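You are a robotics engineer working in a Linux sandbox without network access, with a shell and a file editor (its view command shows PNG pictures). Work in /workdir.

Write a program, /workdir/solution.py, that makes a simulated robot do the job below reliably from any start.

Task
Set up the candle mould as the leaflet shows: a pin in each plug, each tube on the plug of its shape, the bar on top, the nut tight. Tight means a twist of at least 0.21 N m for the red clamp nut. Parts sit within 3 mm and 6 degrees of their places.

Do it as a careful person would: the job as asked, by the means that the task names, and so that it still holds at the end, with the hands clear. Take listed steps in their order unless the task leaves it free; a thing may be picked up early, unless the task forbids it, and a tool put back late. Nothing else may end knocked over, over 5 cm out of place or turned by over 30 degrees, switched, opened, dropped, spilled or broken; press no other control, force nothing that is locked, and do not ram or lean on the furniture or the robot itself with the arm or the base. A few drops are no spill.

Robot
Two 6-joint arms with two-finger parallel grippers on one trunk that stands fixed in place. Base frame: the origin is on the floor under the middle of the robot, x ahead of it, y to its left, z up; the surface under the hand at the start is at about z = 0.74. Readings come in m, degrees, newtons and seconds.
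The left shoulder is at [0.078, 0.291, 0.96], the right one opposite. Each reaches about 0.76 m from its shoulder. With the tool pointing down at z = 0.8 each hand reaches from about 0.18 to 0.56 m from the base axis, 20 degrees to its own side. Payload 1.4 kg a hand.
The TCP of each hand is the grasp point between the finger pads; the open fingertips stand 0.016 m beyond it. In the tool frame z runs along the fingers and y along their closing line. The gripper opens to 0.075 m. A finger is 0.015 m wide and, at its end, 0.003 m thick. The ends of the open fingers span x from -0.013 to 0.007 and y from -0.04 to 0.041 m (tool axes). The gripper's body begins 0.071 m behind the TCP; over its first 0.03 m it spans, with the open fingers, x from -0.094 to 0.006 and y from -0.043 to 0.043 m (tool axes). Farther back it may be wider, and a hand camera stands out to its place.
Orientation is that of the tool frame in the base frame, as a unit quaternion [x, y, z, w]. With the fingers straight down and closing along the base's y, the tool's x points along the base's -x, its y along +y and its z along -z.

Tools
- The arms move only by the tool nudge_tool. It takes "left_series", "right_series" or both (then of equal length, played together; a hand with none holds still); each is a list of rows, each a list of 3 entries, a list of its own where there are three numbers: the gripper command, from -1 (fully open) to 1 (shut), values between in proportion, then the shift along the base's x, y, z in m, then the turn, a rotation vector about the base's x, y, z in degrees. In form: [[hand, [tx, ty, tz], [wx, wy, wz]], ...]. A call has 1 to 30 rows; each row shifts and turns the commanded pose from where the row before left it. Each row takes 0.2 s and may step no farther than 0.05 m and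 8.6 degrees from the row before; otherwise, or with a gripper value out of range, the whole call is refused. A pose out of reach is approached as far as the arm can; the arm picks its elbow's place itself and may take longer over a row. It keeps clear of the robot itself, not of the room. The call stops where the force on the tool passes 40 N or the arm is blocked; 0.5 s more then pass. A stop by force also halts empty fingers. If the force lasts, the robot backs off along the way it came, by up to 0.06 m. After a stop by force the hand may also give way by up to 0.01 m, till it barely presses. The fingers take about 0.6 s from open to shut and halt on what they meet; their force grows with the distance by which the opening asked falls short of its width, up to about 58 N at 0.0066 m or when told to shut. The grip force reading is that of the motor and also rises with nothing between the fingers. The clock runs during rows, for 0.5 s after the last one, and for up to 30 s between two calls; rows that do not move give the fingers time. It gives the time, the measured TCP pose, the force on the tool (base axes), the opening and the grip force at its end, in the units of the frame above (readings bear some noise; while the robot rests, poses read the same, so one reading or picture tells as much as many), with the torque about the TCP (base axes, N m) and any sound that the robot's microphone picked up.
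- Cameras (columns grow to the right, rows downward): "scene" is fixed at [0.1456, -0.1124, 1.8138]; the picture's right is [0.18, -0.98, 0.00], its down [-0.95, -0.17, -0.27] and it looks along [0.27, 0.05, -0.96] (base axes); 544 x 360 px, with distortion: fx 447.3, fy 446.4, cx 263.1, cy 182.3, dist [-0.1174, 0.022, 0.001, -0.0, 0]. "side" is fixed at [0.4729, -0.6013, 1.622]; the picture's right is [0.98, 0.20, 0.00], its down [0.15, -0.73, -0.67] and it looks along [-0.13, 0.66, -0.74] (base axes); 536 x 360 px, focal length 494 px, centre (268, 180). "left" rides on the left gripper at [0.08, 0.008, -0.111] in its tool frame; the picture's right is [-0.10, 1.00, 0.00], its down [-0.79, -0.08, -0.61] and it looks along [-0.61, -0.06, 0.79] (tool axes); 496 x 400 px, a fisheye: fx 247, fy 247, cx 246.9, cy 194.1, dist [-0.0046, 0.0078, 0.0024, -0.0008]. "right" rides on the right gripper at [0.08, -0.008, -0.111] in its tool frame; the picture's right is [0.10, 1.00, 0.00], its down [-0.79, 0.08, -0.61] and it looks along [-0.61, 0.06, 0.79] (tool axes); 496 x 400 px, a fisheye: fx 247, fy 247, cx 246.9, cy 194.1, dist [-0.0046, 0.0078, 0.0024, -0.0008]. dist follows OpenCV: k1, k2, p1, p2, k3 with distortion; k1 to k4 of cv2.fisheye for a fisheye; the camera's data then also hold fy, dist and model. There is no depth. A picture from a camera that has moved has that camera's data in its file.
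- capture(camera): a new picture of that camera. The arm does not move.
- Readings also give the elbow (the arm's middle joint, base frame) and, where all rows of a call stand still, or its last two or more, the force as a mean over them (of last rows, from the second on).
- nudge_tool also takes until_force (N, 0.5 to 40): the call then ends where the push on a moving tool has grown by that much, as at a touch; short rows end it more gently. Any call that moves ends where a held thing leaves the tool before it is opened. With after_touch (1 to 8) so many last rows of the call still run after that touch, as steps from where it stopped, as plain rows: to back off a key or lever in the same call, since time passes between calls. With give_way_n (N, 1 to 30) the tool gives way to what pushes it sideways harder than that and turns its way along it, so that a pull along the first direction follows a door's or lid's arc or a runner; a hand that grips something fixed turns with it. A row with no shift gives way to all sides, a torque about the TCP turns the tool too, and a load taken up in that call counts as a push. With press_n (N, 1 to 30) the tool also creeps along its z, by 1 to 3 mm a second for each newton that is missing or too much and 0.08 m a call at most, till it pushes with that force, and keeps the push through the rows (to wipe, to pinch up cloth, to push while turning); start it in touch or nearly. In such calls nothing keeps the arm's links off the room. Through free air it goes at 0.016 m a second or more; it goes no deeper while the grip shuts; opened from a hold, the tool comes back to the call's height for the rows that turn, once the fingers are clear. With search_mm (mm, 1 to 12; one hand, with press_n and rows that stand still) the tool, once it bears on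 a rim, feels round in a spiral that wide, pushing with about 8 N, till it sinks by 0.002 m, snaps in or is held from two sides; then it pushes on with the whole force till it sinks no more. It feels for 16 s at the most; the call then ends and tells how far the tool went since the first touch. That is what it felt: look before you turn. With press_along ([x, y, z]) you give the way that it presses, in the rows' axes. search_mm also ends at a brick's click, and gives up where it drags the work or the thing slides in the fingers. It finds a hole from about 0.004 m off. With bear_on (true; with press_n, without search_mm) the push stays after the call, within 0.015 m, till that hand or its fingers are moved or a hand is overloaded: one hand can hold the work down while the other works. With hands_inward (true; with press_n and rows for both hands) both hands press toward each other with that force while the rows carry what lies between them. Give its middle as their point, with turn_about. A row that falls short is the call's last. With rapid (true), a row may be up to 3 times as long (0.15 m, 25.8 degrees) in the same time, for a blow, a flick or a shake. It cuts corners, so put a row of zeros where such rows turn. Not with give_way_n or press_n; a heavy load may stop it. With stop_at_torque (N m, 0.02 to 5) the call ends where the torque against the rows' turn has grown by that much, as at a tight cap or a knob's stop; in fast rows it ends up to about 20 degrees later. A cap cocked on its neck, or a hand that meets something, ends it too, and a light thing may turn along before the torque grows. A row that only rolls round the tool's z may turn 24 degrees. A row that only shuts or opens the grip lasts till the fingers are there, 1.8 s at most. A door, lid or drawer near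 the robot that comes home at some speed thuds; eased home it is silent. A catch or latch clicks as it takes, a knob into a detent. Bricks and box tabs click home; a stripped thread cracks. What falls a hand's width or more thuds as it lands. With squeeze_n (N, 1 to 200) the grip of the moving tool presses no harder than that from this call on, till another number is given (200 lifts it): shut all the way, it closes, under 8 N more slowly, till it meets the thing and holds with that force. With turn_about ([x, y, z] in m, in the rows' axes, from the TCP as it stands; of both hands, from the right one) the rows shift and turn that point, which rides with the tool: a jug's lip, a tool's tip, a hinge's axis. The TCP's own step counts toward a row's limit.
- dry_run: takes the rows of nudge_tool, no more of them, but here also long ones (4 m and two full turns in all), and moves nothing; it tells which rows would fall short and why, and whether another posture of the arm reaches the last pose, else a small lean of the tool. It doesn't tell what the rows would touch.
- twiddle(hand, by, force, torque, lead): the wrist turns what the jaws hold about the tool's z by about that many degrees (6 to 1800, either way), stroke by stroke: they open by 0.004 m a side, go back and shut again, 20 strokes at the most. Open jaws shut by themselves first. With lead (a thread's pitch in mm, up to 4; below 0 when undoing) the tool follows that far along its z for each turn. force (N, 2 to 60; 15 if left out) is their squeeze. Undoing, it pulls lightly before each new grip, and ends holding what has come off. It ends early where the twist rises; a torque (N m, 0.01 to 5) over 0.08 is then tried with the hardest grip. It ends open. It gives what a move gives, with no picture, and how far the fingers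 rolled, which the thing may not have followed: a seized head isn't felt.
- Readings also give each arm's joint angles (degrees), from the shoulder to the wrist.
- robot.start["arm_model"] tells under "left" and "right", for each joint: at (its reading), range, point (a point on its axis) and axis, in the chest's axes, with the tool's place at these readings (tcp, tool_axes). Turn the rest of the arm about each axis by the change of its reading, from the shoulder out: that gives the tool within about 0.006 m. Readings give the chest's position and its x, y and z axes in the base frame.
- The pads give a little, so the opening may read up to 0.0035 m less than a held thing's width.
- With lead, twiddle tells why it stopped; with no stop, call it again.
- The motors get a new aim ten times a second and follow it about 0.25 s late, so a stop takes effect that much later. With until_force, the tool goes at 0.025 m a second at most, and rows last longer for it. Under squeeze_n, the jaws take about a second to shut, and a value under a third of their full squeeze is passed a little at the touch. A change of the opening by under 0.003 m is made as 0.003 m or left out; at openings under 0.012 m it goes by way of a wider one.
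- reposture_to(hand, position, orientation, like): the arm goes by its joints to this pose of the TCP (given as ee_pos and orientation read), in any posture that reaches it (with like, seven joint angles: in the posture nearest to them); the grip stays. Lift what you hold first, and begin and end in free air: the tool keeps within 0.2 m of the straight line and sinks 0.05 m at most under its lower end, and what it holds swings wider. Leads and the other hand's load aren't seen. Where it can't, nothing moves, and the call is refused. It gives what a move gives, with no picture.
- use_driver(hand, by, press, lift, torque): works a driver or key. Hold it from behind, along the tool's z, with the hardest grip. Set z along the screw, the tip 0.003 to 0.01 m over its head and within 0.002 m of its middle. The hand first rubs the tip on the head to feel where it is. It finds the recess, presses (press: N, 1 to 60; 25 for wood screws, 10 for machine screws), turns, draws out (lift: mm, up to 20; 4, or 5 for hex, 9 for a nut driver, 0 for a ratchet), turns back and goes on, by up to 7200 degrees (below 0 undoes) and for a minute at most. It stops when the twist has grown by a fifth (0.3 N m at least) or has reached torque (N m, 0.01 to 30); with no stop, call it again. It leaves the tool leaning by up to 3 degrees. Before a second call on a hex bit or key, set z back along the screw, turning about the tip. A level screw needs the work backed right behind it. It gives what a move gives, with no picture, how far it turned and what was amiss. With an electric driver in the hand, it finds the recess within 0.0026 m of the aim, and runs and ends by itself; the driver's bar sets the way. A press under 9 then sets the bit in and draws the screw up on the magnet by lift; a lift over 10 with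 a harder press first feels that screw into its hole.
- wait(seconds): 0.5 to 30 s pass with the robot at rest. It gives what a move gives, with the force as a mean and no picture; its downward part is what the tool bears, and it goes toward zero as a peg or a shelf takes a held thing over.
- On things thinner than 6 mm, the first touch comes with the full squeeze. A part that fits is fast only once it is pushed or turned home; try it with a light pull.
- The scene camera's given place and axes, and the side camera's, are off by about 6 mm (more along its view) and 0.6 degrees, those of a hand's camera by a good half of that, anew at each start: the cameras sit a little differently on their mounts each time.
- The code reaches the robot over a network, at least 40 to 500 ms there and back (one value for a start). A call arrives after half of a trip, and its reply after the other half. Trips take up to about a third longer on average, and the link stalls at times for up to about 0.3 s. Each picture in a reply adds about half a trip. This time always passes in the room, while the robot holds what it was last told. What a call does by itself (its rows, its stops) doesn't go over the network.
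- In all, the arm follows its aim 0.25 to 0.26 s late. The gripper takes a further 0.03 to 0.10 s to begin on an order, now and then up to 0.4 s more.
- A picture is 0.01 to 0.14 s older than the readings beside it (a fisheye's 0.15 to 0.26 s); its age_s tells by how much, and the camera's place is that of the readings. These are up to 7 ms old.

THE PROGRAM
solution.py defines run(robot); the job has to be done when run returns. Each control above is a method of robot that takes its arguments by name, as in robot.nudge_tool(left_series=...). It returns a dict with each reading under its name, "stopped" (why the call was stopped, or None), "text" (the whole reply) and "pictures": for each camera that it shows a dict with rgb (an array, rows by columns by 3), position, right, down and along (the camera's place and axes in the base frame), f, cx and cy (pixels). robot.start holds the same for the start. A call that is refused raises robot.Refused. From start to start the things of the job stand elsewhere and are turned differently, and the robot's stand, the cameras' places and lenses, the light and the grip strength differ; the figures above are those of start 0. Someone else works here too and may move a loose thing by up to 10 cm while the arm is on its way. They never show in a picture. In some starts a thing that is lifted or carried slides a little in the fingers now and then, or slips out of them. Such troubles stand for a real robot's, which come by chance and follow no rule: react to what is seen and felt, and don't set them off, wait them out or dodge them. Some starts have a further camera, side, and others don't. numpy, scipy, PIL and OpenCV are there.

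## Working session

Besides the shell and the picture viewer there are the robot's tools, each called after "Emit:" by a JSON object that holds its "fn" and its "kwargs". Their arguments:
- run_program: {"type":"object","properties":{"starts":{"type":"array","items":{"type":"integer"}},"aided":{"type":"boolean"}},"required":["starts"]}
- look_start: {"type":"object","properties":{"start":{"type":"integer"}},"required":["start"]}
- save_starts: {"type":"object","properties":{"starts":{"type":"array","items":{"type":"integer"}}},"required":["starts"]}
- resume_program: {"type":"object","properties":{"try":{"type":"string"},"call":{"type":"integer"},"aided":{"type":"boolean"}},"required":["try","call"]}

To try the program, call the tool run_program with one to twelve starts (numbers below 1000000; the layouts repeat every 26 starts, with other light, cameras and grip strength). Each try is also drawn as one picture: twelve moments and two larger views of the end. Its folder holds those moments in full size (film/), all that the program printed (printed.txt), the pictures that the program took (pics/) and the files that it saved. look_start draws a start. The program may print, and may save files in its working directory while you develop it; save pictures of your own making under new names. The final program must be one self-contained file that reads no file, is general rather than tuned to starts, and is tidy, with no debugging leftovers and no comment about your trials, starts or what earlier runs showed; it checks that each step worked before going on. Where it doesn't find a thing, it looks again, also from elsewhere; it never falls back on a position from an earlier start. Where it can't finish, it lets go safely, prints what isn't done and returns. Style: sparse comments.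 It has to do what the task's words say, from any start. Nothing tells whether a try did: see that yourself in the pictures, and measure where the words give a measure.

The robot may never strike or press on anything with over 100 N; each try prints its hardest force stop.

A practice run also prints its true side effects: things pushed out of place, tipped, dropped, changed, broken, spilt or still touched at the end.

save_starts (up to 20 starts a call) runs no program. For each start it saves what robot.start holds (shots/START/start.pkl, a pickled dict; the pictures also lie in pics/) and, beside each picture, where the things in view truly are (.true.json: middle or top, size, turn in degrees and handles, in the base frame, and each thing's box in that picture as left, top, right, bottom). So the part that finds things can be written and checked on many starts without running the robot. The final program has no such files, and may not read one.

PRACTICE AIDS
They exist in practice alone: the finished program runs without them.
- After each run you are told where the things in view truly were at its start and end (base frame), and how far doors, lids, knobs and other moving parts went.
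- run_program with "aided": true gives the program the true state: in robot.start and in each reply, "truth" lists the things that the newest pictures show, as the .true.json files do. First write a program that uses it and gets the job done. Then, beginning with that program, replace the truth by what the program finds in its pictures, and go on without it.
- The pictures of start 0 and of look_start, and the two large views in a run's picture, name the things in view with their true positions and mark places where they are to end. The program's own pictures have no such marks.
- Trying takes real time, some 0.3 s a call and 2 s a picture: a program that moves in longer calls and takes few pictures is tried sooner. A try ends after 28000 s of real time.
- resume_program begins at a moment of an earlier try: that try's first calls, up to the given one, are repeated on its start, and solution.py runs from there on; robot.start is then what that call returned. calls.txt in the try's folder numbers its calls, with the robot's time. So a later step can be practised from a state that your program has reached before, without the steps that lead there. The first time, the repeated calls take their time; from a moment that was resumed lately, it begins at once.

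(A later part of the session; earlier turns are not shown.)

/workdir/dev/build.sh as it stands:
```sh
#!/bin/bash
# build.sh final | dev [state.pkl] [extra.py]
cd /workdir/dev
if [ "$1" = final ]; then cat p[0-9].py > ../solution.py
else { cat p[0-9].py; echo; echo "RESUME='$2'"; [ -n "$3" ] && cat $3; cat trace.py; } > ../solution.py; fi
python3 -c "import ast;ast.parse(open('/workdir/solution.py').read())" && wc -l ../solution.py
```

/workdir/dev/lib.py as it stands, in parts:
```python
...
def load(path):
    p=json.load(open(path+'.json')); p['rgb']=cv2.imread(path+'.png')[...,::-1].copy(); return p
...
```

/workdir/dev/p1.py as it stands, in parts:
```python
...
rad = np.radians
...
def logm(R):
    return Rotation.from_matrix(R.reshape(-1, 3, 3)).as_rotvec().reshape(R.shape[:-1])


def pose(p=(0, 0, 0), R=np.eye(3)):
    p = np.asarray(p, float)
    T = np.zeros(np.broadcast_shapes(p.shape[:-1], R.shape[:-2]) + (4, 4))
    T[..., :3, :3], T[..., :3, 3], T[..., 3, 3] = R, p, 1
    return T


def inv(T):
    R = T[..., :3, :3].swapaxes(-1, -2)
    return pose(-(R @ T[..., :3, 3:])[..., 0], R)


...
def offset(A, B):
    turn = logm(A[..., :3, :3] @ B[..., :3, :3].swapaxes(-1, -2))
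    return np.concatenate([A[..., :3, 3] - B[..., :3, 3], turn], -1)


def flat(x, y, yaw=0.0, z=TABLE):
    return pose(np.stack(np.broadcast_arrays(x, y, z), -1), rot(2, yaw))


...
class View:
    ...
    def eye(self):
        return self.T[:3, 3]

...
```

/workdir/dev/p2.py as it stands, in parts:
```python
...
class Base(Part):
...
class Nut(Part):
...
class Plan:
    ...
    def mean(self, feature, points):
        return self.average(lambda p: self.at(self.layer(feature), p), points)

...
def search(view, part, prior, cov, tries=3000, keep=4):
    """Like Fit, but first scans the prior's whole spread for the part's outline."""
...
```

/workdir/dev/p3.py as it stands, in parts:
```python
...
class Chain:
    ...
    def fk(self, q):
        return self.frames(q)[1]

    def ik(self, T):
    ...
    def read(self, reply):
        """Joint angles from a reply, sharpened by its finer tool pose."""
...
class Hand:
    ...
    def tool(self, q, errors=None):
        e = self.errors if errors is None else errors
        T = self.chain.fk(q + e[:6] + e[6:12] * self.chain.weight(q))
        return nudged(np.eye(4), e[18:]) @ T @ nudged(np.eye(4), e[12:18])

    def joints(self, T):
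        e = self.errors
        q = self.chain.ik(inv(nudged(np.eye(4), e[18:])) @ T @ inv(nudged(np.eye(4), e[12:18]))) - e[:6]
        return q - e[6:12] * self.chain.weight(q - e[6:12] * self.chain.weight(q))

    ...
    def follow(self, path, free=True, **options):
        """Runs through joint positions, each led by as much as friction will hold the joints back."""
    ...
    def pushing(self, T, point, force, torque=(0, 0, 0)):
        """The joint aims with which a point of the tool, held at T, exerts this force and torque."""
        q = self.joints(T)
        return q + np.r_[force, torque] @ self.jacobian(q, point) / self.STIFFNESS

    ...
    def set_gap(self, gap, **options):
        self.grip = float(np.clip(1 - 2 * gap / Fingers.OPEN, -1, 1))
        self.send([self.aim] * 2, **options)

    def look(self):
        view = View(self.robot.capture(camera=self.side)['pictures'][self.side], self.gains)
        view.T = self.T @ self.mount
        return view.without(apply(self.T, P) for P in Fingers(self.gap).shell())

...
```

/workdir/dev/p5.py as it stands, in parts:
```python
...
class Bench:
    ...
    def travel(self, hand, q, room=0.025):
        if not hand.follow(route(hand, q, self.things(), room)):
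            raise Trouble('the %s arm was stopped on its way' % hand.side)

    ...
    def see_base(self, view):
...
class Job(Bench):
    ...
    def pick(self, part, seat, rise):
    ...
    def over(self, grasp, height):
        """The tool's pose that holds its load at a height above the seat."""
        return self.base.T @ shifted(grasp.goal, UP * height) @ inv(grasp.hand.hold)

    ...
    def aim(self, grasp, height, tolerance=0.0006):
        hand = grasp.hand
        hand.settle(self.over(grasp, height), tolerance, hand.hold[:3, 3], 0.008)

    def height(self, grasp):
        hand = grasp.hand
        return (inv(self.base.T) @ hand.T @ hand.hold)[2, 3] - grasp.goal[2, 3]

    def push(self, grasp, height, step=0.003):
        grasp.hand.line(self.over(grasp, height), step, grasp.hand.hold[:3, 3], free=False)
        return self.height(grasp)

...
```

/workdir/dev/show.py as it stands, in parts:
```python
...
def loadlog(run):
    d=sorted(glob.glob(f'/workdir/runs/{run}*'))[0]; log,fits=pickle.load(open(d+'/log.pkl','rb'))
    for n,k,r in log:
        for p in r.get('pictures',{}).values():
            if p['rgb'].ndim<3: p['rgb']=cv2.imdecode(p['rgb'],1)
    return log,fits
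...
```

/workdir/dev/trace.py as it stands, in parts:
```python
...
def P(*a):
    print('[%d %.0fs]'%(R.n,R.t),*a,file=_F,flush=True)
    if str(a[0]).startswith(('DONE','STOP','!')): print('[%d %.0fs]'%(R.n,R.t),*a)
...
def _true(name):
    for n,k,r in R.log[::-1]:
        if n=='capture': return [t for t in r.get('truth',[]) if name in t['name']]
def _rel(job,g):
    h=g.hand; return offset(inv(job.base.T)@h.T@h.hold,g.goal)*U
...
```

```bash
cd /workdir/dev; cat ../runs/013_start8/trace.txt | sed "s/(' pin', //g; s/, 0.805\]/]/g" | cut -c1-260 | tail -50
```

```text
[244 442s]     fit bar q 0.67 sup 63 [-0.6  0.3  0.2  0.7  0.1  0.7]
[244 442s]     fit bar q 0.46 sup 38 [-1.8  0.5 -0.9  0.2  0.  -1.5]
[244 442s]     fit bar q 0.36 sup 40 [-2.8  2.6 -0.2  0.1  0.   3. ]
[244 442s]   settled 0.002
[245 445s]    line True [ 0.9  0.7 -0.4 -0.4 -0.1 -0.1]
[245 445s]   settled 0.0012
[246 446s]   gap 0.0 -> 17.1 force 54.8
[247 448s]    line True [-3.2 -3.4 -5.5 -0.8  0.8  0. ]
[248 450s]    line True [-3.1 -3.1 -5.4 -0.7  0.7  0. ]
[249 450s]       truth [[0.482, 0.039], -75.0, 3), [0.479, 0.094], -92.0, 2), (' bar', [0.346, 0.029, 0.784], -83.0, 2), ('lock', [0.415, -0.203, 0.753], -103.0, 0)]
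[249 450s]     fit bar q 0.59 sup 45 [-0.2  0.3 -0.3  0.7  0.  -0. ]
[251 454s]       truth [[0.478, -0.105], -60.0, 3), [0.479, -0.048], -75.0, 2), [0.482, 0.039], -75.0, 3), (' bar', [0.454, -0.008, 0.879], -90.0, 1), ('lock', [0.415, -0.203, 0.753], -103.0, 0)]
[251 454s]     fit bar q 0.65 sup 50 [ 0.  -0.2  0.2 -0.2  0.   0.1]
[251 454s]     fit base q 0.72 sup 5 [ 1.6  0.   0.1 -0.   0.   0.1]
[251 454s]     fit crown q 0.66 sup 37 [0.2 0.4 0.6 0.1 0.2 0.2]
[251 454s]  check [-1.7 26.2 43.1 -0.1  0.3 -0.1] gap 0.0171 hold [ 0.4  0.1 -0.4  0.  -0.6 -0.1]
[252 456s]    line True [-1.6  0.3 -0.7 -0.7  0.2 -0.1]
[252 456s]   settled 0.002
[253 456s]       truth [[0.478, -0.105], -60.0, 3), [0.479, -0.048], -75.0, 2), [0.482, 0.039], -75.0, 3), (' bar', [0.457, -0.006, 0.866], -90.0, 1), ('lock', [0.415, -0.203, 0.753], -103.0, 0)]
[253 456s]     fit bar q 0.68 sup 52 [ 0.  -0.1  0.1 -0.1  0.1 -0. ]
[253 456s]     fit base q 0.77 sup 4 [-0.6 -0.  -0.   0.  -0.  -0.1]
[253 456s]     fit crown q 0.64 sup 34 [0.2 0.2 0.5 0.1 0.3 0.1]
[253 456s]  check [-0.  23.3 29.5  0.2  0.8 -0.1] gap 0.0171 hold [ 0.5  0.1 -0.5 -0.  -0.5 -0.1]
[254 458s]    line True [-1.3  0.6 -1.1 -0.1  0.2  0. ]
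[254 458s]   settled 0.002
[255 459s]    line True [ 0.9  1.   0.3 -0.1 -0.2 -0. ]
[256 461s]    line True [-0.1  0.8 -0.5 -0.2 -0.   0. ]
[256 461s]   settled 0.001
[257 461s]       truth [[0.478, -0.105], -60.0, 3), (' bar', [0.48, -0.005, 0.86], -90.0, 1), ('lock', [0.415, -0.203, 0.753], -103.0, 0)]
[258 463s]    line True [ 0.4  1.7  5.5  0.  -0.1  0.1]
[258 463s]  push to 13.0 [ 1.7 -0.4 18.5 -0.1 -0.   0.1] F [6.4, 3.0, 3.8]
[259 463s]       truth [(' bar', [0.481, -0.004, 0.855], -90.0, 0), ('lock', [0.415, -0.203, 0.753], -103.0, 0)]
[260 470s]  wiggle to 2500.0 [ 3.5  0.9 18.3  0.4 -0.1 -0.2] F [-6.1, -6.1, 0.6]
[261 470s]       truth [[0.478, -0.105], -60.0, 3), (' bar', [0.48, -0.004, 0.855], -91.0, 1), ('lock', [0.415, -0.203, 0.753], -103.0, 0)]
[262 477s]  wiggle to -2500.0 [-1.6  0.5 17.8  0.2  0.9 -0.4] F [-6.6, -1.7, 0.9]
[263 477s]       truth [[0.478, -0.105], -60.0, 3), (' bar', [0.48, -0.006, 0.855], -90.0, 1), ('lock', [0.415, -0.203, 0.753], -103.0, 0)]
[264 484s]  wiggle to 3500.0 [ 3.3  1.9  8.9  0.2 -0.3  0.3] F [-4.3, -4.2, -1.1]
[265 484s]       truth [[0.479, -0.105], -60.0, 2), [0.479, -0.048], -76.0, 2), (' bar', [0.479, -0.004, 0.846], -90.0, 1), ('lock', [0.415, -0.203, 0.753], -103.0, 0)]
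[266 486s]    line True [-0.8  0.4 -0.   0.3  0.3  0.2]
[266 486s]  push to 4.0 [ 0.4  0.8  4.   0.3 -0.3  0.2] F [3.6, 1.9, 0.2]
[267 488s]    line True [ 0.5  1.3  3.5  0.4 -0.   0.1]
[267 488s]  push to -4.0 [ 1.3 -0.5 -0.6 -0.  -0.4  0.1] F [5.0, 2.7, 1.6]
[268 488s]       truth [[0.48, -0.105], -60.0, 1), [0.481, -0.048], -76.0, 2), [0.481, 0.038], -72.0, 1), (' bar', [0.481, -0.005, 0.836], -90.0, 0), ('lock', [0.415, -0.203, 0.753], -103.0, 0)]
[270 491s]   gap 25.0 -> 25.1 force 0.0
[271 494s]    line True [ 1.2  0.9  3.2  0.3 -0.5  0.1]
[272 494s]       truth [[0.48, -0.105], -60.0, 1), [0.481, -0.048], -76.0, 2), (' bar', [0.481, -0.005, 0.835], -90.0, 0), ('lock', [0.415, -0.203, 0.753], -103.0, 0)]
[272 494s]     fit base q 0.48 sup 9 [-0.6  0.3 -0.2  0.  -0.   0.1]
[272 494s]     fit crown q 0.34 sup 31 [ 0.1 -0.5  0.4  0.   0.2  0.1]
[272 494s] ==== step 10 finish []
[272 494s] DONE
```

```bash
cd /workdir/dev; tail -3 ../runs/013_start8/calls.txt | cut -c1-200; cat > x_nut.py <<'EOF'
WATCH=('nut','wick bar','base')
Nut.sweep=6; Nut.best_tilt=15
def spin(self, grasp, a0, a1, height, press, **opt):
    hand=grasp.hand
    n=int(abs(a1-a0)/7)+2
    path=[hand.pushing(self.base.T @ flat(0,0,rad(a),height) @ grasp.goal @ inv(hand.hold), hand.hold[:3,3], (0,0,-press)) for a in np.linspace(a0,a1,n)[1:]]
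    ok=hand.follow(path+path[-1:], free=False, **opt)
    P('  spin',a0,a1,ok,_rel(self,grasp),'F',hand.reply[hand.side+'_ft_force'],'T',hand.reply[hand.side+'_wrist_torque'])
def set_nut(self):
    self.grasp = grasp = self.pick(self.nut, pose((0, 0, Base.PLATE + 0.08)), 0.04)
    hand = grasp.hand
    hand.hold=pose(hand.hold[:3,3],inv(grasp.G)[:3,:3])
    self.travel(hand, hand.joints(self.over(grasp, 0.04)))
    self.see_base(hand.look())
    self.aim(grasp, 0.022, 0.003)
    self.see_base(hand.look())
    self.aim(grasp, 0.015, 0.001)
    hand.look()
    self.push(grasp,0.004)
    hand.look()
    h=self.height(grasp)
    spin(self,grasp,0,-90,h,3)
    hand.look()
    h=self.height(grasp)
    spin(self,grasp,-90,-90,h,-3)
    hand.look()
Job.set_nut=set_nut
EOF
./build.sh dev /workdir/runs/013_start8/state10.pkl x_nut.py
```

```text
270 490.8 s nudge_tool
271 493.5 s nudge_tool
272 493.7 s capture
1561 ../solution.py
```

Emit:
{"fn": "resume_program", "kwargs": {"try": "013_start8", "call": 272, "aided": true}}

```text
start 8: the program ran to its end; ended at 537 s after 26 calls; force stops 0; side effects: mould nut is still touched; picture: runs/014_start8/film.png
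truly, at the start (base frame, m): wick pin middle [0.364, -0.192, 0.793], turned -102.0 degrees; wick pin middle [0.399, -0.199, 0.793], turned -102.0 degrees; wick pin middle [0.434, -0.207, 0.793], turned -102.0 degrees; wick pin middle [0.47, -0.214, 0.793], turned -102.0 degrees; round mould tube middle [0.432, 0.268, 0.775], turned 111.0 degrees; square mould tube middle [0.552, 0.245, 0.775], turned -58.0 degrees; oval mould tube middle [0.553, 0.171, 0.775], turned -105.0 degrees; hexagonal mould tube middle [0.351, 0.221, 0.775], turned -87.0 degrees; wick bar middle [0.352, 0.035, 0.745], turned -83.0 degrees; red clamp nut middle [0.541, -0.261, 0.747], turned 30.0 degrees; orange ring tile middle [0.349, -0.477, 0.754], turned -82.0 degrees; green ring tile middle [0.349, -0.389, 0.754], turned -98.0 degrees; indigo ring tile middle [0.349, -0.565, 0.754], turned -82.0 degrees; yellow ring tile middle [0.423, -0.477, 0.754], turned -98.0 degrees; teal ring tile middle [0.423, -0.389, 0.754], turned -86.0 degrees; magenta ring tile middle [0.423, -0.565, 0.754], turned -98.0 degrees
truly, at the end (base frame, m): wick pin middle [0.48, -0.105, 0.805], turned -60.0 degrees; wick pin middle [0.481, -0.048, 0.805], turned -76.0 degrees; wick pin middle [0.481, 0.038, 0.805], turned -72.0 degrees; wick pin middle [0.481, 0.095, 0.805], turned -89.0 degrees; round mould tube middle [0.48, 0.095, 0.795], turned 23.0 degrees; square mould tube middle [0.48, 0.039, 0.795], turned -90.0 degrees; oval mould tube middle [0.48, -0.049, 0.795], turned -89.0 degrees; hexagonal mould tube middle [0.48, -0.105, 0.795], turned -91.0 degrees; wick bar middle [0.481, -0.005, 0.835], turned -90.0 degrees; red clamp nut middle [0.48, -0.005, 0.855], turned 43.0 degrees; candle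 mould base middle [0.48, -0.005, 0.796], turned -90.0 degrees; leaflet middle [0.709, 0.018, 0.873], turned -89.0 degrees; wick pin block middle [0.415, -0.203, 0.753], turned -103.0 degrees; violet ring tile middle [0.497, -0.389, 0.754], turned -90.0 degrees; teal ring tile middle [0.423, -0.389, 0.754], turned -86.0 degrees; red ring tile middle [0.571, -0.389, 0.754], turned -86.0 degrees
[298 537s] DONE
```

```bash
cd /workdir/dev; cat ../runs/014_start8/trace.txt | sed "s/('lock.*//" | cut -c1-260 | tail -50
```

```text
[272 0s] ==== step 10 set_nut []
[272 0s] choose nut cost 3.3 right tilt 25
[273 496s]   gap 48.0 -> 47.9 force 0.1
[275 501s]       truth [(' bar', [0.481, -0.005, 0.835], -90.0, 0), (' nut', [0.541, -0.261, 0.747], 30.0, 0), ('base', [0.48, -0.005, 0.796], -90.0, 0)]
[275 501s]     fit nut q 0.74 sup 37 [-0.5 -0.2 -0.1 -0.  -0.  -0.1]
[275 501s]     fit nut q 0.18 sup 9 [-4.1 -3.3 -0.5  0.   0.  -0. ]
[275 501s]     fit nut q 0.06 sup 3 [ 1.2 -4.2  0.6  0.  -0.   0. ]
[276 504s]    line True [-2.4  0.5 -2.1 -0.   0.4 -0.1]
[276 504s]   settled 0.004
[277 504s]       truth [(' bar', [0.481, -0.005, 0.835], -90.0, 0), (' nut', [0.541, -0.261, 0.747], 30.0, 0), ('base', [0.48, -0.005, 0.796], -90.0, 0)]
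[277 504s]     fit nut q 0.52 sup 27 [ 1.6 -0.4 -0.4 -0.   0.  -0.2]
[277 504s]     fit nut q 0.19 sup 9 [-6.6 -1.4 -1.3 -0.  -0.   0. ]
[277 504s]     fit nut q 0.09 sup 5 [ 0.6  2.1 -0.1 -0.   0.  -0. ]
[278 506s]    line True [ 0.5  0.3 -0.7  0.  -0.3 -0.1]
[278 506s]   settled 0.002
[279 508s]    line True [-0.3 -0.3 -2.8 -0.1  0.6  0.1]
[280 509s]    line True [-1.4  0.1 -2.2 -0.   0.9 -0.3]
[281 510s]    line True [-0.  -0.1  0.6 -0.1  0.6  0. ]
[281 510s]   settled 0.0012
[282 512s]   gap 0.0 -> 29.6 force 26.8
[283 515s]    line True [ 1.2  0.4  1.1  0.  -0.4  0. ]
[284 516s]    line True [ 1.9  0.3  2.3  0.  -0.3  0. ]
[285 516s]       truth [(' bar', [0.481, -0.005, 0.835], -90.0, 0), (' nut', [0.544, -0.261, 0.802], 29.0, 1), ('base', [0.48, -0.005, 0.796], -90.0, 0)]
[285 516s]     fit nut q 0.37 sup 13 [-0.5 -0.  -1.3  0.  -0.4  0. ]
[287 523s]       truth [(' bar', [0.481, -0.005, 0.835], -90.0, 0), (' nut', [0.477, -0.002, 0.886], 134.0, 0), ('base', [0.48, -0.005, 0.796], -90.0, 0)]
[287 523s]     fit base q 0.49 sup 5 [ 1.8  0.3  0.1  0.   0.  -0.1]
[287 523s]     fit crown q 0.35 sup 26 [ 0.2 -1.7  0.2  0.3  0.1  0. ]
[288 525s]    line True [-2.5 -2.  -3.  -0.2  0.4 -0.1]
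[289 527s]    line True [ 2.1  0.8  3.1  0.3 -0.4 -0.1]
[289 527s]   settled 0.003
[290 527s]       truth [(' bar', [0.481, -0.005, 0.835], -90.0, 0), (' nut', [0.483, -0.002, 0.873], 134.0, 1), ('base', [0.48, -0.005, 0.796], -90.0, 0)]
[290 527s]     fit base q 0.00 sup 0 [0. 0. 0. 0. 0. 0.]
[290 527s]     fit crown q 0.32 sup 21 [-0.1 -2.  -0.4  0.1 -0.   0.2]
[291 529s]    line True [-0.5 -0.6  0.3 -0.1  0.3 -0.1]
[291 529s]   settled 0.001
[292 529s]       truth [(' bar', [0.481, -0.005, 0.835], -90.0, 0), (' nut', [0.48, -0.004, 0.862], 134.0, 0), ('base', [0.48, -0.005, 0.796], -90.0, 0)]
[293 531s]    line True [-0.6 -1.1  3.7 -0.2  0.4 -0.1]
[293 531s]  push to 4.0 [-1.1  0.6  7.7  0.4  0.2 -0.1] F [3.3, 1.5, 2.0]
[294 531s]       truth [(' bar', [0.481, -0.005, 0.835], -90.0, 0), (' nut', [0.48, -0.005, 0.855], 134.0, 0), ('base', [0.48, -0.005, 0.796], -90.0, 0)]
[295 535s]   spin 0 -90 True [ -1.3   2.    5.8   0.3   0.7 -89.7] F [-3.9, -4.2, 5.3] T [0.14, 0.02, 0.1]
[296 535s]       truth [(' bar', [0.481, -0.005, 0.835], -90.0, 0), (' nut', [0.48, -0.005, 0.855], 43.0, 0), ('base', [0.48, -0.005, 0.796], -90.0, 0)]
[297 537s]   spin -90 -90 True [ -1.1   1.3   7.7   0.2   0.4 -90. ] F [0.0, -0.6, -2.9] T [0.21, -0.03, 0.13]
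[298 537s]       truth [(' bar', [0.481, -0.005, 0.835], -90.0, 0), (' nut', [0.48, -0.005, 0.855], 43.0, 0), ('base', [0.48, -0.005, 0.796], -90.0, 0)]
[298 537s] ==== step 11 finish []
[298 537s] DONE
```

```bash
cd /workdir/dev; cat > x_nut2.py <<'EOF'
WATCH=('nut','wick bar','base')
def spin(self, grasp, a0, a1, height, press, step=8, **opt):
    hand=grasp.hand
    n=int(abs(a1-a0)/step)+2
    path=[hand.pushing(self.base.T @ flat(0,0,rad(a),height) @ grasp.goal @ inv(hand.hold), hand.hold[:3,3], (0,0,-press)) for a in np.linspace(a0,a1,n)[1:]]
    ok=hand.follow(path+path[-1:]*2, free=False, **opt)
    P('  spin',a0,a1,ok,_rel(self,grasp),'F',hand.reply[hand.side+'_ft_force'],'T',hand.reply[hand.side+'_wrist_torque'], 'lead',np.degrees(hand.chain.ik(hand.aim)-hand.q))
def finish(self):
    grasp=self.grasp; hand=grasp.hand
    h=0.0075
    for k in range(34):
        hand.set_gap(0.04)
        spin(self,grasp,-90,0,max(h,0),0,7.5)
        hand.set_gap(0,squeeze_n=8)
        spin(self,grasp,0,-90,max(h,0),0,7.5)
        hand.look()
        z=_true('nut')[0]['centre'][2]; h=z-0.8475
        if k==0: P(hand.reply['text'])
        if abs(hand.reply[hand.side+'_wrist_torque'][2])>0.3: break
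Job.finish=finish
EOF
./build.sh dev /workdir/runs/014_start8/state11.pkl x_nut2.py
```

```text
1554 ../solution.py
```

Emit:
{"fn": "resume_program", "kwargs": {"try": "014_start8", "call": 298, "aided": true}}

```text
start 8: the program ran to its end; ended at 933 s after 170 calls; force stops 0; side effects: mould nut is still touched; picture: runs/015_start8/film.png
truly, at the start (base frame, m): wick pin middle [0.364, -0.192, 0.793], turned -102.0 degrees; wick pin middle [0.399, -0.199, 0.793], turned -102.0 degrees; wick pin middle [0.434, -0.207, 0.793], turned -102.0 degrees; wick pin middle [0.47, -0.214, 0.793], turned -102.0 degrees; round mould tube middle [0.432, 0.268, 0.775], turned 111.0 degrees; square mould tube middle [0.552, 0.245, 0.775], turned -58.0 degrees; oval mould tube middle [0.553, 0.171, 0.775], turned -105.0 degrees; hexagonal mould tube middle [0.351, 0.221, 0.775], turned -87.0 degrees; wick bar middle [0.352, 0.035, 0.745], turned -83.0 degrees; red clamp nut middle [0.541, -0.261, 0.747], turned 30.0 degrees; orange ring tile middle [0.349, -0.477, 0.754], turned -82.0 degrees; green ring tile middle [0.349, -0.389, 0.754], turned -98.0 degrees; indigo ring tile middle [0.349, -0.565, 0.754], turned -82.0 degrees; yellow ring tile middle [0.423, -0.477, 0.754], turned -98.0 degrees; teal ring tile middle [0.423, -0.389, 0.754], turned -86.0 degrees; magenta ring tile middle [0.423, -0.565, 0.754], turned -98.0 degrees
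truly, at the end (base frame, m): wick pin middle [0.477, -0.105, 0.805], turned -60.0 degrees; wick pin middle [0.478, -0.048, 0.805], turned -76.0 degrees; wick pin middle [0.482, 0.039, 0.805], turned -73.0 degrees; wick pin middle [0.482, 0.094, 0.805], turned -97.0 degrees; round mould tube middle [0.48, 0.095, 0.795], turned 22.0 degrees; square mould tube middle [0.48, 0.039, 0.795], turned -91.0 degrees; oval mould tube middle [0.479, -0.049, 0.795], turned -90.0 degrees; hexagonal mould tube middle [0.479, -0.105, 0.795], turned -92.0 degrees; wick bar middle [0.479, -0.005, 0.835], turned -93.0 degrees; red clamp nut middle [0.48, -0.005, 0.847], turned 96.0 degrees; candle mould base middle [0.48, -0.005, 0.796], turned -90.0 degrees; leaflet middle [0.709, 0.018, 0.873], turned -89.0 degrees; wick pin block middle [0.415, -0.203, 0.753], turned -103.0 degrees; violet ring tile middle [0.497, -0.389, 0.754], turned -90.0 degrees; teal ring tile middle [0.423, -0.389, 0.754], turned -86.0 degrees; red ring tile middle [0.571, -0.389, 0.754], turned -86.0 degrees
[417 821s] STOP stopped in row 11 (right hand): the held thing left the tool; the commanded pose is now the measured one | ['stopped in row 11 (right hand): the held thing left the tool; the commanded pose is now the measured one']
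[422 832s] STOP stopped in row 12 (right hand): the held thing left the tool; the commanded pose is now the measured one | ['stopped in row 12 (right hand): the held thing left the tool; the commanded pose is now the measured one']
[432 854s] STOP stopped in row 13 (right hand): the held thing left the tool; the commanded pose is now the measured one | ['stopped in row 13 (right hand): the held thing left the tool; the commanded pose is now the measured one']
[437 865s] STOP stopped in row 13 (right hand): the held thing left the tool; the commanded pose is now the measured one | ['stopped in row 13 (right hand): the held thing left the tool; the commanded pose is now the measured one']
[442 875s] STOP stopped in row 7 (right hand): the held thing left the tool; the commanded pose is now the measured one | ['stopped in row 7 (right hand): the held thing left the tool; the commanded pose is now the measured one']
[468 933s] DONE
```

```bash
cd /workdir/dev; cat ../runs/015_start8/trace.txt | sed "s/('lock.*//" | grep -v "spin -90\|gap 40" | cut -c1-200 | awk 'NR<28 || !/gap 0/' | tail -110
```

```text
[298 0s] ==== step 11 finish []
[301 545s]   gap 0.0 -> 30.0 force 6.5
[302 549s]   spin 0 -90 True [ -1.5   1.8  -0.7   0.5   1.  -89.7] F [-3.9, -3.7, -0.1] T [0.08, -0.04, 0.09] lead [ 0.2  0.8 -0.9  0.8  0.9  0.6]
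[303 549s]       truth [(' bar', [0.481, -0.005, 0.835], -90.0, 0), (' nut', [0.48, -0.005, 0.854], -48.0, 0), ('base', [0.48, -0.005, 0.796], -90.0, 0)]
[303 549s] time: 548.8
left_ee_pos: [0.2295, 0.4963, 1.0693]
left_orientation: [-0.431, 0.881, 0.068, 0.184]
left_ft_force: [0.2, 0.4, 1.0]
left_mean force: [0.42, 0.43, 0.13]
left_wrist_torque: [0.01, -0.02, 0.01]
left_finger_gap: 0.0528
left_grip_force: 0.1
left_joint angles: [-50.6, -10.6, 0.0, 93.9, 74.2, 88.3, 1.8]
left_elbow: [0.042, 0.2779, 1.2189]
right_ee_pos: [0.4755, -0.0046, 0.8632]
right_orientation: [-0.126, 0.971, 0.033, 0.2]
right_ft_force: [-3.9, -3.7, -0.1]
right_mean force: [-5.6, -4.52, -0.3]
right_wrist_torque: [0.08, -0.04, 0.09]
right_finger_gap: 0.03
right_grip_force: 5.7
right_joint angles: [36.2, 45.5, 0.0, 68.1, 44.2, 97.6, 19.9]
right_elbow: [0.228, -0.1769, 1.1449]
right joints allow a turn about the tool's z of: [100.0, -140.0]
chest position: [-0.0, -0.0002, 0.96]
chest axes: [[1.0, 0.0, 0.0], [0.0, 1.0, 0.0], [0.0, 0.0, 1.0]]
[306 557s]   gap 0.0 -> 30.0 force 6.5
[307 561s]   spin 0 -90 True [ -1.5   2.2  -1.4   0.6   1.  -89.6] F [-4.1, -4.4, 0.1] T [0.14, -0.03, 0.04] lead [ 0.3  0.9 -0.9  0.8  1.   0.7]
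[308 561s]       truth [(' bar', [0.481, -0.005, 0.835], -90.0, 0), (' nut', [0.48, -0.005, 0.854], -139.0, 0), ('base', [0.48, -0.005, 0.796], -90.0, 0)]
[312 573s]   spin 0 -90 True [ -1.5   3.   -0.7   0.4   1.5 -89.8] F [-4.1, -5.1, 0.2] T [0.16, -0.04, 0.08] lead [ 0.1  0.5 -0.1 -0.2  0.7  0.4]
[313 573s]       truth [(' bar', [0.481, -0.005, 0.835], -90.0, 0), (' nut', [0.48, -0.005, 0.854], 130.0, 0), ('base', [0.48, -0.005, 0.796], -90.0, 0)]
[317 586s]   spin 0 -90 True [ -1.2   1.7  -1.2   0.3   1.  -89.6] F [-3.6, -4.0, -0.3] T [0.16, -0.03, 0.09] lead [ 0.2  0.8 -0.7  0.7  0.7  0.7]
[318 586s]       truth [(' bar', [0.481, -0.005, 0.835], -90.0, 0), (' nut', [0.48, -0.005, 0.853], 39.0, 0), ('base', [0.48, -0.005, 0.796], -90.0, 0)]
[322 598s]   spin 0 -90 True [ -1.1   1.3  -0.8   0.2   1.2 -89.9] F [-3.8, -4.5, 0.0] T [0.15, -0.01, 0.06] lead [ 0.1  0.5  0.1 -0.1  0.5  0.4]
[323 598s]       truth [(' bar', [0.481, -0.005, 0.835], -90.0, 0), (' nut', [0.48, -0.005, 0.853], -51.0, 0), ('base', [0.48, -0.005, 0.796], -90.0, 0)]
[327 610s]   spin 0 -90 True [ -1.4   2.2  -1.8   0.7   1.3 -89.7] F [-2.1, -2.1, 0.6] T [0.14, 0.06, 0.06] lead [ 0.3  0.5 -0.1 -0.1  1.   0.5]
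[328 610s]       truth [(' bar', [0.481, -0.005, 0.835], -90.0, 0), (' nut', [0.48, -0.005, 0.853], -141.0, 0), ('base', [0.48, -0.005, 0.796], -90.0, 0)]
[332 622s]   spin 0 -90 True [ -1.4   1.9  -1.1   0.5   1.  -89.6] F [-2.1, -3.1, 0.1] T [0.16, 0.02, 0.08] lead [ 0.2  0.8 -0.5  0.4  1.   0.7]
[333 622s]       truth [(' bar', [0.481, -0.005, 0.835], -90.0, 0), (' nut', [0.48, -0.005, 0.852], 129.0, 0), ('base', [0.48, -0.005, 0.796], -90.0, 0)]
[337 634s]   spin 0 -90 True [ -1.    0.4  -2.9   0.1   0.8 -89.7] F [-3.6, -4.0, -0.1] T [0.03, 0.01, 0.08] lead [ 0.2  0.7 -0.5  0.8  0.5  0.6]
[338 634s]       truth [(' bar', [0.481, -0.005, 0.835], -90.0, 0), (' nut', [0.48, -0.005, 0.852], 38.0, 0), ('base', [0.48, -0.005, 0.796], -90.0, 0)]
[342 646s]   spin 0 -90 True [ -1.    1.1  -2.    0.5   0.8 -89.5] F [-3.9, -3.6, 0.9] T [0.02, 0.06, 0.07] lead [ 0.3  0.8 -0.6  0.6  1.1  0.8]
[343 646s]       truth [(' bar', [0.481, -0.005, 0.835], -90.0, 0), (' nut', [0.48, -0.005, 0.852], -51.0, 0), ('base', [0.48, -0.005, 0.796], -90.0, 0)]
[347 658s]   spin 0 -90 True [ -0.8   0.9  -3.1   0.4   0.5 -89.6] F [-3.4, -3.8, 0.5] T [0.05, -0.02, 0.09] lead [ 0.3  1.1 -1.3  1.5  1.   0.7]
[348 658s]       truth [(' bar', [0.481, -0.005, 0.835], -90.0, 0), (' nut', [0.48, -0.005, 0.852], -142.0, 0), ('base', [0.48, -0.005, 0.796], -90.0, 0)]
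[352 670s]   spin 0 -90 True [ -1.3   1.9  -4.4   0.8   1.1 -89.8] F [-5.2, -3.4, 0.6] T [0.16, -0.01, 0.1] lead [ 0.3  0.6 -0.6  0.6  1.2  0.5]
[353 670s]       truth [(' bar', [0.481, -0.005, 0.835], -90.0, 0), (' nut', [0.48, -0.005, 0.851], 128.0, 0), ('base', [0.48, -0.005, 0.796], -90.0, 0)]
[357 682s]   spin 0 -90 True [ -1.1   1.8  -4.2   0.4   1.3 -89.8] F [-1.1, -1.5, -0.4] T [0.11, 0.09, 0.1] lead [ 0.2  0.5 -0.2  0.2  0.8  0.5]
[358 682s]       truth [(' bar', [0.481, -0.005, 0.835], -90.0, 0), (' nut', [0.48, -0.005, 0.851], 38.0, 0), ('base', [0.48, -0.005, 0.796], -90.0, 0)]
[362 694s]   spin 0 -90 True [ -1.2   1.6  -3.8   0.5   0.9 -89.8] F [-4.6, -4.0, 0.2] T [0.16, -0.02, 0.06] lead [ 0.2  0.8 -0.8  0.7  0.8  0.5]
[363 694s]       truth [(' bar', [0.481, -0.005, 0.835], -90.0, 0), (' nut', [0.48, -0.005, 0.851], -52.0, 0), ('base', [0.48, -0.005, 0.796], -90.0, 0)]
[367 705s]   spin 0 -90 True [ -1.1   0.6  -4.2   0.3   1.  -89.5] F [-3.0, -3.5, 0.9] T [0.02, -0.01, 0.11] lead [ 0.2  0.6 -0.4  0.6  0.9  0.8]
[368 705s]       truth [(' bar', [0.481, -0.005, 0.835], -90.0, 0), (' nut', [0.48, -0.005, 0.85], -141.0, 0), ('base', [0.48, -0.005, 0.796], -90.0, 0)]
[372 716s]   spin 0 -90 True [ -1.2   1.6  -3.6   0.3   0.9 -90. ] F [-5.0, -3.8, -0.2] T [0.02, 0.05, 0.05] lead [ 0.2  0.9 -0.6  0.5  0.7  0.3]
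[373 716s]       truth [(' bar', [0.481, -0.005, 0.835], -90.0, 0), (' nut', [0.48, -0.005, 0.85], 128.0, 0), ('base', [0.48, -0.005, 0.796], -90.0, 0)]
[377 728s]   spin 0 -90 True [ -0.6   0.3  -4.5   0.5   0.5 -89.7] F [-4.5, -2.8, 1.0] T [0.19, -0.02, 0.09] lead [ 0.3  0.9 -0.9  1.2  1.   0.6]
[378 728s]       truth [(' bar', [0.481, -0.005, 0.835], -90.0, 0), (' nut', [0.48, -0.005, 0.85], 38.0, 0), ('base', [0.48, -0.005, 0.796], -90.0, 0)]
[382 740s]   spin 0 -90 True [ -1.3   1.5  -4.7   0.3   1.  -89.6] F [-5.5, -3.4, 1.2] T [0.04, -0.01, 0.1] lead [ 0.2  0.8 -0.6  0.6  0.7  0.7]
[383 740s]       truth [(' bar', [0.481, -0.005, 0.835], -90.0, 0), (' nut', [0.48, -0.005, 0.849], -52.0, 0), ('base', [0.48, -0.005, 0.796], -90.0, 0)]
[387 752s]   spin 0 -90 True [ -1.2   1.8  -5.7   0.4   1.  -89.7] F [-3.8, -3.3, 0.6] T [0.02, -0.01, 0.07] lead [ 0.2  0.8 -0.7  0.6  0.8  0.5]
[388 752s]       truth [(' bar', [0.48, -0.005, 0.835], -90.0, 0), (' nut', [0.48, -0.005, 0.849], -142.0, 0), ('base', [0.48, -0.005, 0.796], -90.0, 0)]
[392 763s]   spin 0 -90 True [ -1.3   2.4  -4.8   0.7   1.3 -89.7] F [-5.1, -4.5, 0.2] T [0.02, 0.02, 0.09] lead [ 0.2  0.6 -0.  -0.2  1.   0.5]
[393 763s]       truth [(' bar', [0.48, -0.005, 0.835], -90.0, 0), (' nut', [0.48, -0.005, 0.849], 128.0, 0), ('base', [0.48, -0.005, 0.796], -90.0, 0)]
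[397 775s]   spin 0 -90 True [ -1.4   2.7  -5.6   0.8   1.4 -89.7] F [-4.4, -3.7, 0.7] T [0.2, -0.01, 0.06] lead [ 0.2  0.6 -0.2 -0.1  1.1  0.5]
[398 775s]       truth [(' bar', [0.481, -0.005, 0.835], -90.0, 0), (' nut', [0.48, -0.005, 0.848], 38.0, 0), ('base', [0.48, -0.005, 0.796], -90.0, 0)]
[402 787s]   spin 0 -90 True [ -0.6  -0.1  -6.1   0.3   0.7 -89.5] F [-4.7, -5.0, -0.4] T [0.18, -0.02, 0.09] lead [ 0.3  0.6 -0.3  0.6  0.9  0.8]
[403 787s]       truth [(' bar', [0.481, -0.004, 0.835], -93.0, 0), (' nut', [0.48, -0.005, 0.848], -52.0, 0), ('base', [0.48, -0.005, 0.796], -90.0, 0)]
[407 798s]   spin 0 -90 True [ -1.4   2.5  -5.6   0.5   1.2 -89.6] F [-5.1, -4.3, -0.6] T [0.13, 0.0, 0.08] lead [ 0.2  0.8 -0.3  0.1  0.8  0.6]
[408 798s]       truth [(' bar', [0.481, -0.004, 0.835], -93.0, 0), (' nut', [0.48, -0.005, 0.848], -142.0, 0), ('base', [0.48, -0.005, 0.796], -90.0, 0)]
[412 810s]   spin 0 -90 True [ -1.    1.4  -6.   -0.    1.  -89.3] F [-4.8, -3.3, -0.7] T [0.15, -0.03, 0.16] lead [ 0.1  0.8 -0.5  0.6  0.6  1. ]
[413 810s]       truth [(' bar', [0.479, -0.005, 0.835], -93.0, 0), (' nut', [0.48, -0.005, 0.847], 129.0, 0), ('base', [0.48, -0.005, 0.796], -90.0, 0)]
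[417 821s] STOP stopped in row 11 (right hand): the held thing left the tool; the commanded pose is now the measured one | ['stopped in row 11 (right hand): the held thing left the tool; the commanded
[417 821s]   spin 0 -90 False [ -1.8   1.7  -5.6   0.3   0.9 -71.5] F [-2.3, 0.2, 0.0] T [0.09, -0.02, 0.0] lead [ 0. -0. -0.  0.  0.  0.]
[418 821s]       truth [(' bar', [0.479, -0.005, 0.835], -93.0, 0), (' nut', [0.48, -0.005, 0.847], 105.0, 0), ('base', [0.48, -0.005, 0.796], -90.0, 0)]
[422 832s] STOP stopped in row 12 (right hand): the held thing left the tool; the commanded pose is now the measured one | ['stopped in row 12 (right hand): the held thing left the tool; the commanded
[422 832s]   spin 0 -90 False [ -2.3   1.   -4.9  -0.1   1.3 -75.4] F [0.5, 0.1, 0.7] T [0.16, 0.0, -0.05] lead [ 0. -0. -0.  0.  0.  0.]
[423 832s]       truth [(' bar', [0.479, -0.005, 0.835], -93.0, 0), (' nut', [0.48, -0.005, 0.847], 103.0, 0), ('base', [0.48, -0.005, 0.796], -90.0, 0)]
[427 843s]   spin 0 -90 True [ -1.5   2.5  -6.2   0.4   0.9 -88. ] F [-3.4, -4.7, 0.1] T [0.03, -0.01, 0.24] lead [ 0.2  1.2 -1.3  1.   1.4  2.2]
[428 843s]       truth [(' bar', [0.479, -0.005, 0.835], -93.0, 0), (' nut', [0.48, -0.005, 0.847], 101.0, 0), ('base', [0.48, -0.005, 0.796], -90.0, 0)]
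[432 854s] STOP stopped in row 13 (right hand): the held thing left the tool; the commanded pose is now the measured one | ['stopped in row 13 (right hand): the held thing left the tool; the commanded
[432 854s]   spin 0 -90 False [ -1.3   0.5  -5.6   0.    0.8 -84. ] F [-0.4, 0.2, 0.0] T [-0.05, 0.0, -0.03] lead [ 0. -0.  0. -0.  0. -0.]
[433 854s]       truth [(' bar', [0.479, -0.005, 0.835], -93.0, 0), (' nut', [0.48, -0.005, 0.847], 97.0, 0), ('base', [0.48, -0.005, 0.796], -90.0, 0)]
[437 865s] STOP stopped in row 13 (right hand): the held thing left the tool; the commanded pose is now the measured one | ['stopped in row 13 (right hand): the held thing left the tool; the commanded
[437 865s]   spin 0 -90 False [ -1.1   0.6  -5.9   0.2   0.8 -85.4] F [-0.2, -0.2, -0.3] T [0.01, 0.03, 0.03] lead [-0.  0.  0.  0. -0. -0.]
[438 865s]       truth [(' bar', [0.479, -0.005, 0.835], -93.0, 0), (' nut', [0.48, -0.005, 0.847], 97.0, 0), ('base', [0.48, -0.005, 0.796], -90.0, 0)]
[442 875s] STOP stopped in row 7 (right hand): the held thing left the tool; the commanded pose is now the measured one | ['stopped in row 7 (right hand): the held thing left the tool; the commanded p
[442 875s]   spin 0 -90 False [ -1.    0.4  -5.5   0.2   0.8 -41.9] F [0.3, -1.1, -0.8] T [0.04, 0.13, 0.01] lead [-0. -0.  0. -0. -0. -0.]
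[443 875s]       truth [(' bar', [0.479, -0.005, 0.835], -93.0, 0), (' nut', [0.48, -0.005, 0.847], 97.0, 0), ('base', [0.48, -0.005, 0.796], -90.0, 0)]
[447 887s]   spin 0 -90 True [ -1.3   1.6  -5.8  -0.2   0.9 -88.5] F [-1.9, -2.2, 1.2] T [-0.02, 0.03, 0.25] lead [ 0.1  1.1 -1.   0.9  0.7  1.8]
[448 887s]       truth [(' bar', [0.479, -0.005, 0.835], -93.0, 0), (' nut', [0.48, -0.005, 0.847], 97.0, 0), ('base', [0.48, -0.005, 0.796], -90.0, 0)]
[452 898s]   spin 0 -90 True [ -1.1   1.1  -5.8  -0.1   1.  -88.5] F [-3.9, -4.8, 0.6] T [0.13, -0.01, 0.28] lead [ 0.1  0.8 -0.5  0.5  0.9  1.8]
[453 898s]       truth [(' bar', [0.479, -0.005, 0.835], -93.0, 0), (' nut', [0.48, -0.005, 0.847], 97.0, 0), ('base', [0.48, -0.005, 0.796], -90.0, 0)]
[457 910s]   spin 0 -90 True [ -0.8  -0.1  -5.   -0.2   0.7 -88.4] F [-4.2, -4.7, 0.4] T [0.17, 0.01, 0.3] lead [ 0.2  0.9 -0.5  0.8  0.8  1.9]
[458 910s]       truth [(' bar', [0.479, -0.005, 0.835], -93.0, 0), (' nut', [0.48, -0.005, 0.847], 96.0, 0), ('base', [0.48, -0.005, 0.796], -90.0, 0)]
[462 922s]   spin 0 -90 True [ -1.4   1.6  -5.2   0.1   1.1 -88.6] F [-1.6, -3.2, 0.4] T [0.08, 0.12, 0.26] lead [ 0.2  0.9 -0.5  0.4  0.9  1.7]
[463 922s]       truth [(' bar', [0.479, -0.005, 0.835], -93.0, 0), (' nut', [0.48, -0.005, 0.847], 96.0, 0), ('base', [0.48, -0.005, 0.796], -90.0, 0)]
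[467 933s]   spin 0 -90 True [ -1.4   1.3  -5.9  -0.1   1.2 -88.1] F [-2.3, -2.8, 0.4] T [-0.03, 0.04, 0.31] lead [ 0.1  0.8 -0.4  0.4  1.   2.1]
[468 933s]       truth [(' bar', [0.479, -0.005, 0.835], -93.0, 0), (' nut', [0.48, -0.005, 0.847], 96.0, 0), ('base', [0.48, -0.005, 0.796], -90.0, 0)]
[468 933s] DONE
```

```bash
cd /workdir/dev; grep "spin -90" ../runs/015_start8/trace.txt | cut -c1-200 | sed -n '1,6p;28,34p'; python3 - <<'EOF'
from show import *
log,fits=loadlog('015_start8')
print([t for t in log[-1][2]['truth'] if 'nut' in t['name']])
for n,k,r in log[1:6]:
    if n=='nudge_tool': print(r['right_ee_pos'], r['right_joint angles'], np.sum([x[1] for x in k['right_series']],0), len(k['right_series']), r['time'])
log,fits=loadlog('014_start8')
for n,k,r in log[-8:]:
    if n=='nudge_tool': print(r['right_ee_pos'], r['right_joint angles'], np.sum([x[1] for x in k['right_series']],0), len(k['right_series']))
EOF
```

```text
[300 542s]   spin -90 0 True [-1.9  3.   0.   0.8  0.7 -0.2] F [-8.1, -3.0, -1.2] T [-0.04, -0.06, -0.03] lead [-0.2  1.  -1.3  0.8 -0.6 -0.5]
[305 555s]   spin -90 0 True [-2.8  2.7 -0.2  0.7  0.7 -0.4] F [-7.2, -3.7, -2.0] T [-0.03, -0.06, -0.02] lead [-0.2  1.4 -1.8  1.1 -0.6 -0.6]
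[310 567s]   spin -90 0 True [-3.   1.8  0.1  0.9  0.6 -0.2] F [-6.3, -2.9, -1.8] T [-0.01, -0.07, -0.03] lead [-0.   0.9 -0.9  0.4 -0.4 -0.2]
[315 579s]   spin -90 0 True [-1.7  1.7 -0.6  0.8  0.5 -0.2] F [-7.5, -4.1, -1.2] T [-0.04, -0.06, -0.06] lead [-0.1  0.7 -0.6  0.5 -0.4 -0.4]
[320 592s]   spin -90 0 True [-1.4  2.  -0.1  0.9  0.5 -0.1] F [-6.6, -3.2, -1.7] T [-0.01, -0.03, -0.06] lead [-0.2  0.5  0.1 -0.1 -0.4 -0.3]
[325 604s]   spin -90 0 True [-2.2  1.7 -1.3  0.7  0.6 -0.1] F [-5.6, -3.2, -0.5] T [-0.03, -0.03, -0.02] lead [-0.1  0.8 -0.7  0.5 -0.5 -0.2]
[435 859s]   spin -90 0 True [-1.9  2.6 -7.4  0.9  0.6 -0.1] F [-6.1, -3.1, -0.9] T [-0.01, -0.03, -0.04] lead [-0.1  0.8 -0.9  0.5 -0.4 -0.3]
[440 870s]   spin -90 0 True [-1.7  1.7 -7.7  0.4  0.6 -0.3] F [-7.4, -3.4, -1.1] T [0.0, -0.06, -0.06] lead [-0.2  1.3 -1.9  1.5 -0.7 -0.5]
[445 881s]   spin -90 0 True [-1.6  3.5 -5.9  0.7  0.8 -0.1] F [-7.5, -3.4, -0.7] T [-0.05, -0.06, -0.07] lead [-0.3  1.2 -1.2  0.6 -0.7 -0.5]
[450 892s]   spin -90 0 True [-1.8  2.9 -6.3  0.6  0.6  0.1] F [-6.4, -4.1, -0.4] T [-0.03, -0.06, -0.01] lead [-0.3  1.4 -1.7  1.  -0.6 -0.2]
[455 904s]   spin -90 0 True [-1.4  2.8 -6.   0.6  0.7  0.2] F [-5.6, -2.8, -0.1] T [-0.02, -0.03, -0.04] lead [-0.3  1.1 -1.1  0.6 -0.7 -0.2]
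[460 916s]   spin -90 0 True [-1.   1.5 -6.6  0.5  0.6  0.1] F [-7.1, -4.2, -0.7] T [-0.03, -0.03, -0.03] lead [-0.3  0.7 -0.6  0.5 -0.6 -0.2]
[465 927s]   spin -90 0 True [-1.7  2.2 -5.9  0.5  0.7 -0.1] F [-6.7, -2.5, -1.2] T [-0.01, -0.04, -0.02] lead [-0.3  1.3 -1.4  0.9 -0.7 -0.4]
[{'name': 'red clamp nut', 'centre': [0.48, -0.005, 0.847], 'size': [0.032, 0.032, 0.015], 'yaw': 96.0, 'tilt': 0, 'foot_top_z': [0.84, 0.855]}]
[0.4829, 0.0007, 0.8796] [36.3, 44.0, 0.0, 67.8, 42.9, 97.9, 20.4] [0. 0. 0.] 2 538.4
[0.479, -0.0103, 0.864] [31.3, 58.1, 0.0, 43.9, 71.7, 66.0, -71.2] [-0.006 -0.013 -0.027] 17 542.5
[0.4809, -0.0098, 0.8641] [31.2, 58.7, 0.0, 42.8, 72.2, 65.8, -71.7] [0. 0. 0.] 2 544.9
[0.4755, -0.0046, 0.8632] [36.2, 45.5, 0.0, 68.1, 44.2, 97.6, 19.9] [-0.005  0.006 -0.001] 16 548.8
[0.4812, -0.009, 0.8791] [31.2, 58.1, 0.0, 40.6, 74.3, 65.7, -71.3] [-0.003  0.    -0.011] 5
[0.4814, -0.0098, 0.8714] [31.2, 58.1, 0.0, 42.3, 72.8, 65.8, -71.4] [ 0.001 -0.001 -0.012] 7
[0.4751, -0.0046, 0.8697] [36.3, 44.9, 0.0, 67.8, 44.9, 97.7, 20.0] [-0.014 -0.001 -0.016] 15
[0.4757, -0.0044, 0.8719] [36.3, 44.7, 0.0, 67.7, 44.8, 97.9, 20.2] [0.019 0.013 0.041] 4
```

```bash
cd /workdir/dev; cat >> lib.py <<'EOF'
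def state(path):
    import io
    class Un(pickle.Unpickler):
        def persistent_load(s,n): return globals().get(n)
    job=Job.__new__(Job); job.__dict__=Un(io.BytesIO(pickle.load(open(path,'rb'))['job'])).load(); return job
EOF
python3 - <<'EOF'
from show import *
for p in ('010_start8/state9','013_start8/state10','014_start8/state11'):
    j=state('/workdir/runs/'+p+'.pkl'); h=j.hands[1]
    print(np.degrees(h.friction.state.T)); print(j.base.T[:3,3], np.degrees(logm(j.base.T[:3,:3])))
g=j.grasp; print(g.goal, h.hold)
T=j.base.T@flat(0,0,0,0.0075)@g.goal@inv(h.hold); q=h.joints(T); print(np.degrees(q), h.chain.fk(q)[:3,3], offset(h.tool(q),T))
log,fits=loadlog('015_start8')
print(np.degrees(h.chain.read(log[2][2])))
EOF
```

```text
[[-0.09  -0.24   0.123 -0.448 -0.259 -0.023]
 [ 0.223  0.82   0.424  0.359  0.32   0.286]]
[ 0.483 -0.009  0.74 ] [-0.031  0.004 89.863]
[[ 0.012 -0.347 -0.193  0.172  0.043  0.022]
 [ 0.198  0.956  0.471  0.302  0.393  0.272]]
[ 0.484 -0.008  0.74 ] [ 0.013 -0.029 90.26 ]
[[-0.05   0.661 -0.46   0.424  0.034  0.008]
 [ 0.132  0.846  0.111  0.176  0.4    0.244]]
[ 0.486 -0.008  0.74 ] [ 0.     0.    90.136]
[[ 0.966 -0.259  0.     0.   ]
 [ 0.259  0.966  0.     0.   ]
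 [ 0.     0.     1.     0.1  ]
 [ 0.     0.     0.     1.   ]] [[-0.906  0.    -0.423  0.005]
 [ 0.     1.     0.    -0.   ]
 [ 0.423  0.    -0.906  0.021]
 [ 0.     0.     0.     1.   ]]
[ 31.429  57.609  43.229  71.854 -24.179 -71.325] [ 0.481 -0.008  0.872] [-0. -0. -0. -0.  0. -0.]
[ 31.326  58.127  43.922  71.708 -24.017 -71.154]
```

```bash
cd /workdir/dev; python3 - <<'EOF'
from show import *
import re
j=state('/workdir/runs/014_start8/state11.pkl'); h=j.hands[1]
log,fits=loadlog('015_start8')
for pat,idx in (('spin -90 0',2),('spin 0 -90',4)):
    L=[np.array(re.search(r'lead \[(.*)\]',l).group(1).split(),float) for l in open('/workdir/runs/015_start8/trace.txt') if pat in l and 'True' in l][:22]
    L=np.array(L); q=h.chain.read(log[idx][2])
    J=offset(h.chain.fk(q+1e-6*np.eye(6)),h.chain.fk(q)).T/1e-6
    C=(rad(L-L.mean(0))@J.T)*np.repeat([1e3,57.3],3)
    print(pat,np.degrees(q)); print(' mean',L.mean(0),'sd',L.std(0)); print(np.corrcoef(L.T).round(2)); print(' cart sd',C.std(0)); print(np.corrcoef(C.T).round(2))
EOF
```

```text
spin -90 0 [ 31.326  58.127  43.922  71.708 -24.017 -71.154]
 mean [-0.209  0.923 -0.891  0.541 -0.564 -0.4  ] sd [0.095 0.294 0.632 0.432 0.137 0.141]
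[[ 1.   -0.29  0.3  -0.38  0.48  0.64]
 [-0.29  1.   -0.98  0.93 -0.71 -0.46]
 [ 0.3  -0.98  1.   -0.96  0.63  0.47]
 [-0.38  0.93 -0.96  1.   -0.62 -0.51]
 [ 0.48 -0.71  0.63 -0.62  1.    0.52]
 [ 0.64 -0.46  0.47 -0.51  0.52  1.  ]]
 cart sd [0.607 0.742 0.636 0.102 0.143 0.103]
[[ 1.   -0.17  0.47  0.5  -0.07  0.19]
 [-0.17  1.   -0.01  0.29 -0.03  0.34]
 [ 0.47 -0.01  1.    0.05  0.09  0.22]
 [ 0.5   0.29  0.05  1.    0.28  0.38]
 [-0.07 -0.03  0.09  0.28  1.    0.05]
 [ 0.19  0.34  0.22  0.38  0.05  1.  ]]
spin 0 -90 [36.226 45.528 68.085 44.175  7.592 19.919]
 mean [ 0.223  0.723 -0.505  0.482  0.868  0.586] sd [0.06  0.159 0.339 0.438 0.182 0.136]
[[ 1.    0.38 -0.49  0.54  0.69  0.49]
 [ 0.38  1.   -0.88  0.78  0.12  0.31]
 [-0.49 -0.88  1.   -0.93 -0.22 -0.37]
 [ 0.54  0.78 -0.93  1.    0.12  0.49]
 [ 0.69  0.12 -0.22  0.12  1.    0.3 ]
 [ 0.49  0.31 -0.37  0.49  0.3   1.  ]]
 cart sd [0.779 0.293 0.672 0.181 0.244 0.126]
[[ 1.    0.3   0.1   0.43 -0.87  0.17]
 [ 0.3   1.    0.05  0.33 -0.24  0.22]
 [ 0.1   0.05  1.   -0.18 -0.16 -0.12]
 [ 0.43  0.33 -0.18  1.   -0.38  0.37]
 [-0.87 -0.24 -0.16 -0.38  1.   -0.1 ]
 [ 0.17  0.22 -0.12  0.37 -0.1   1.  ]]
```

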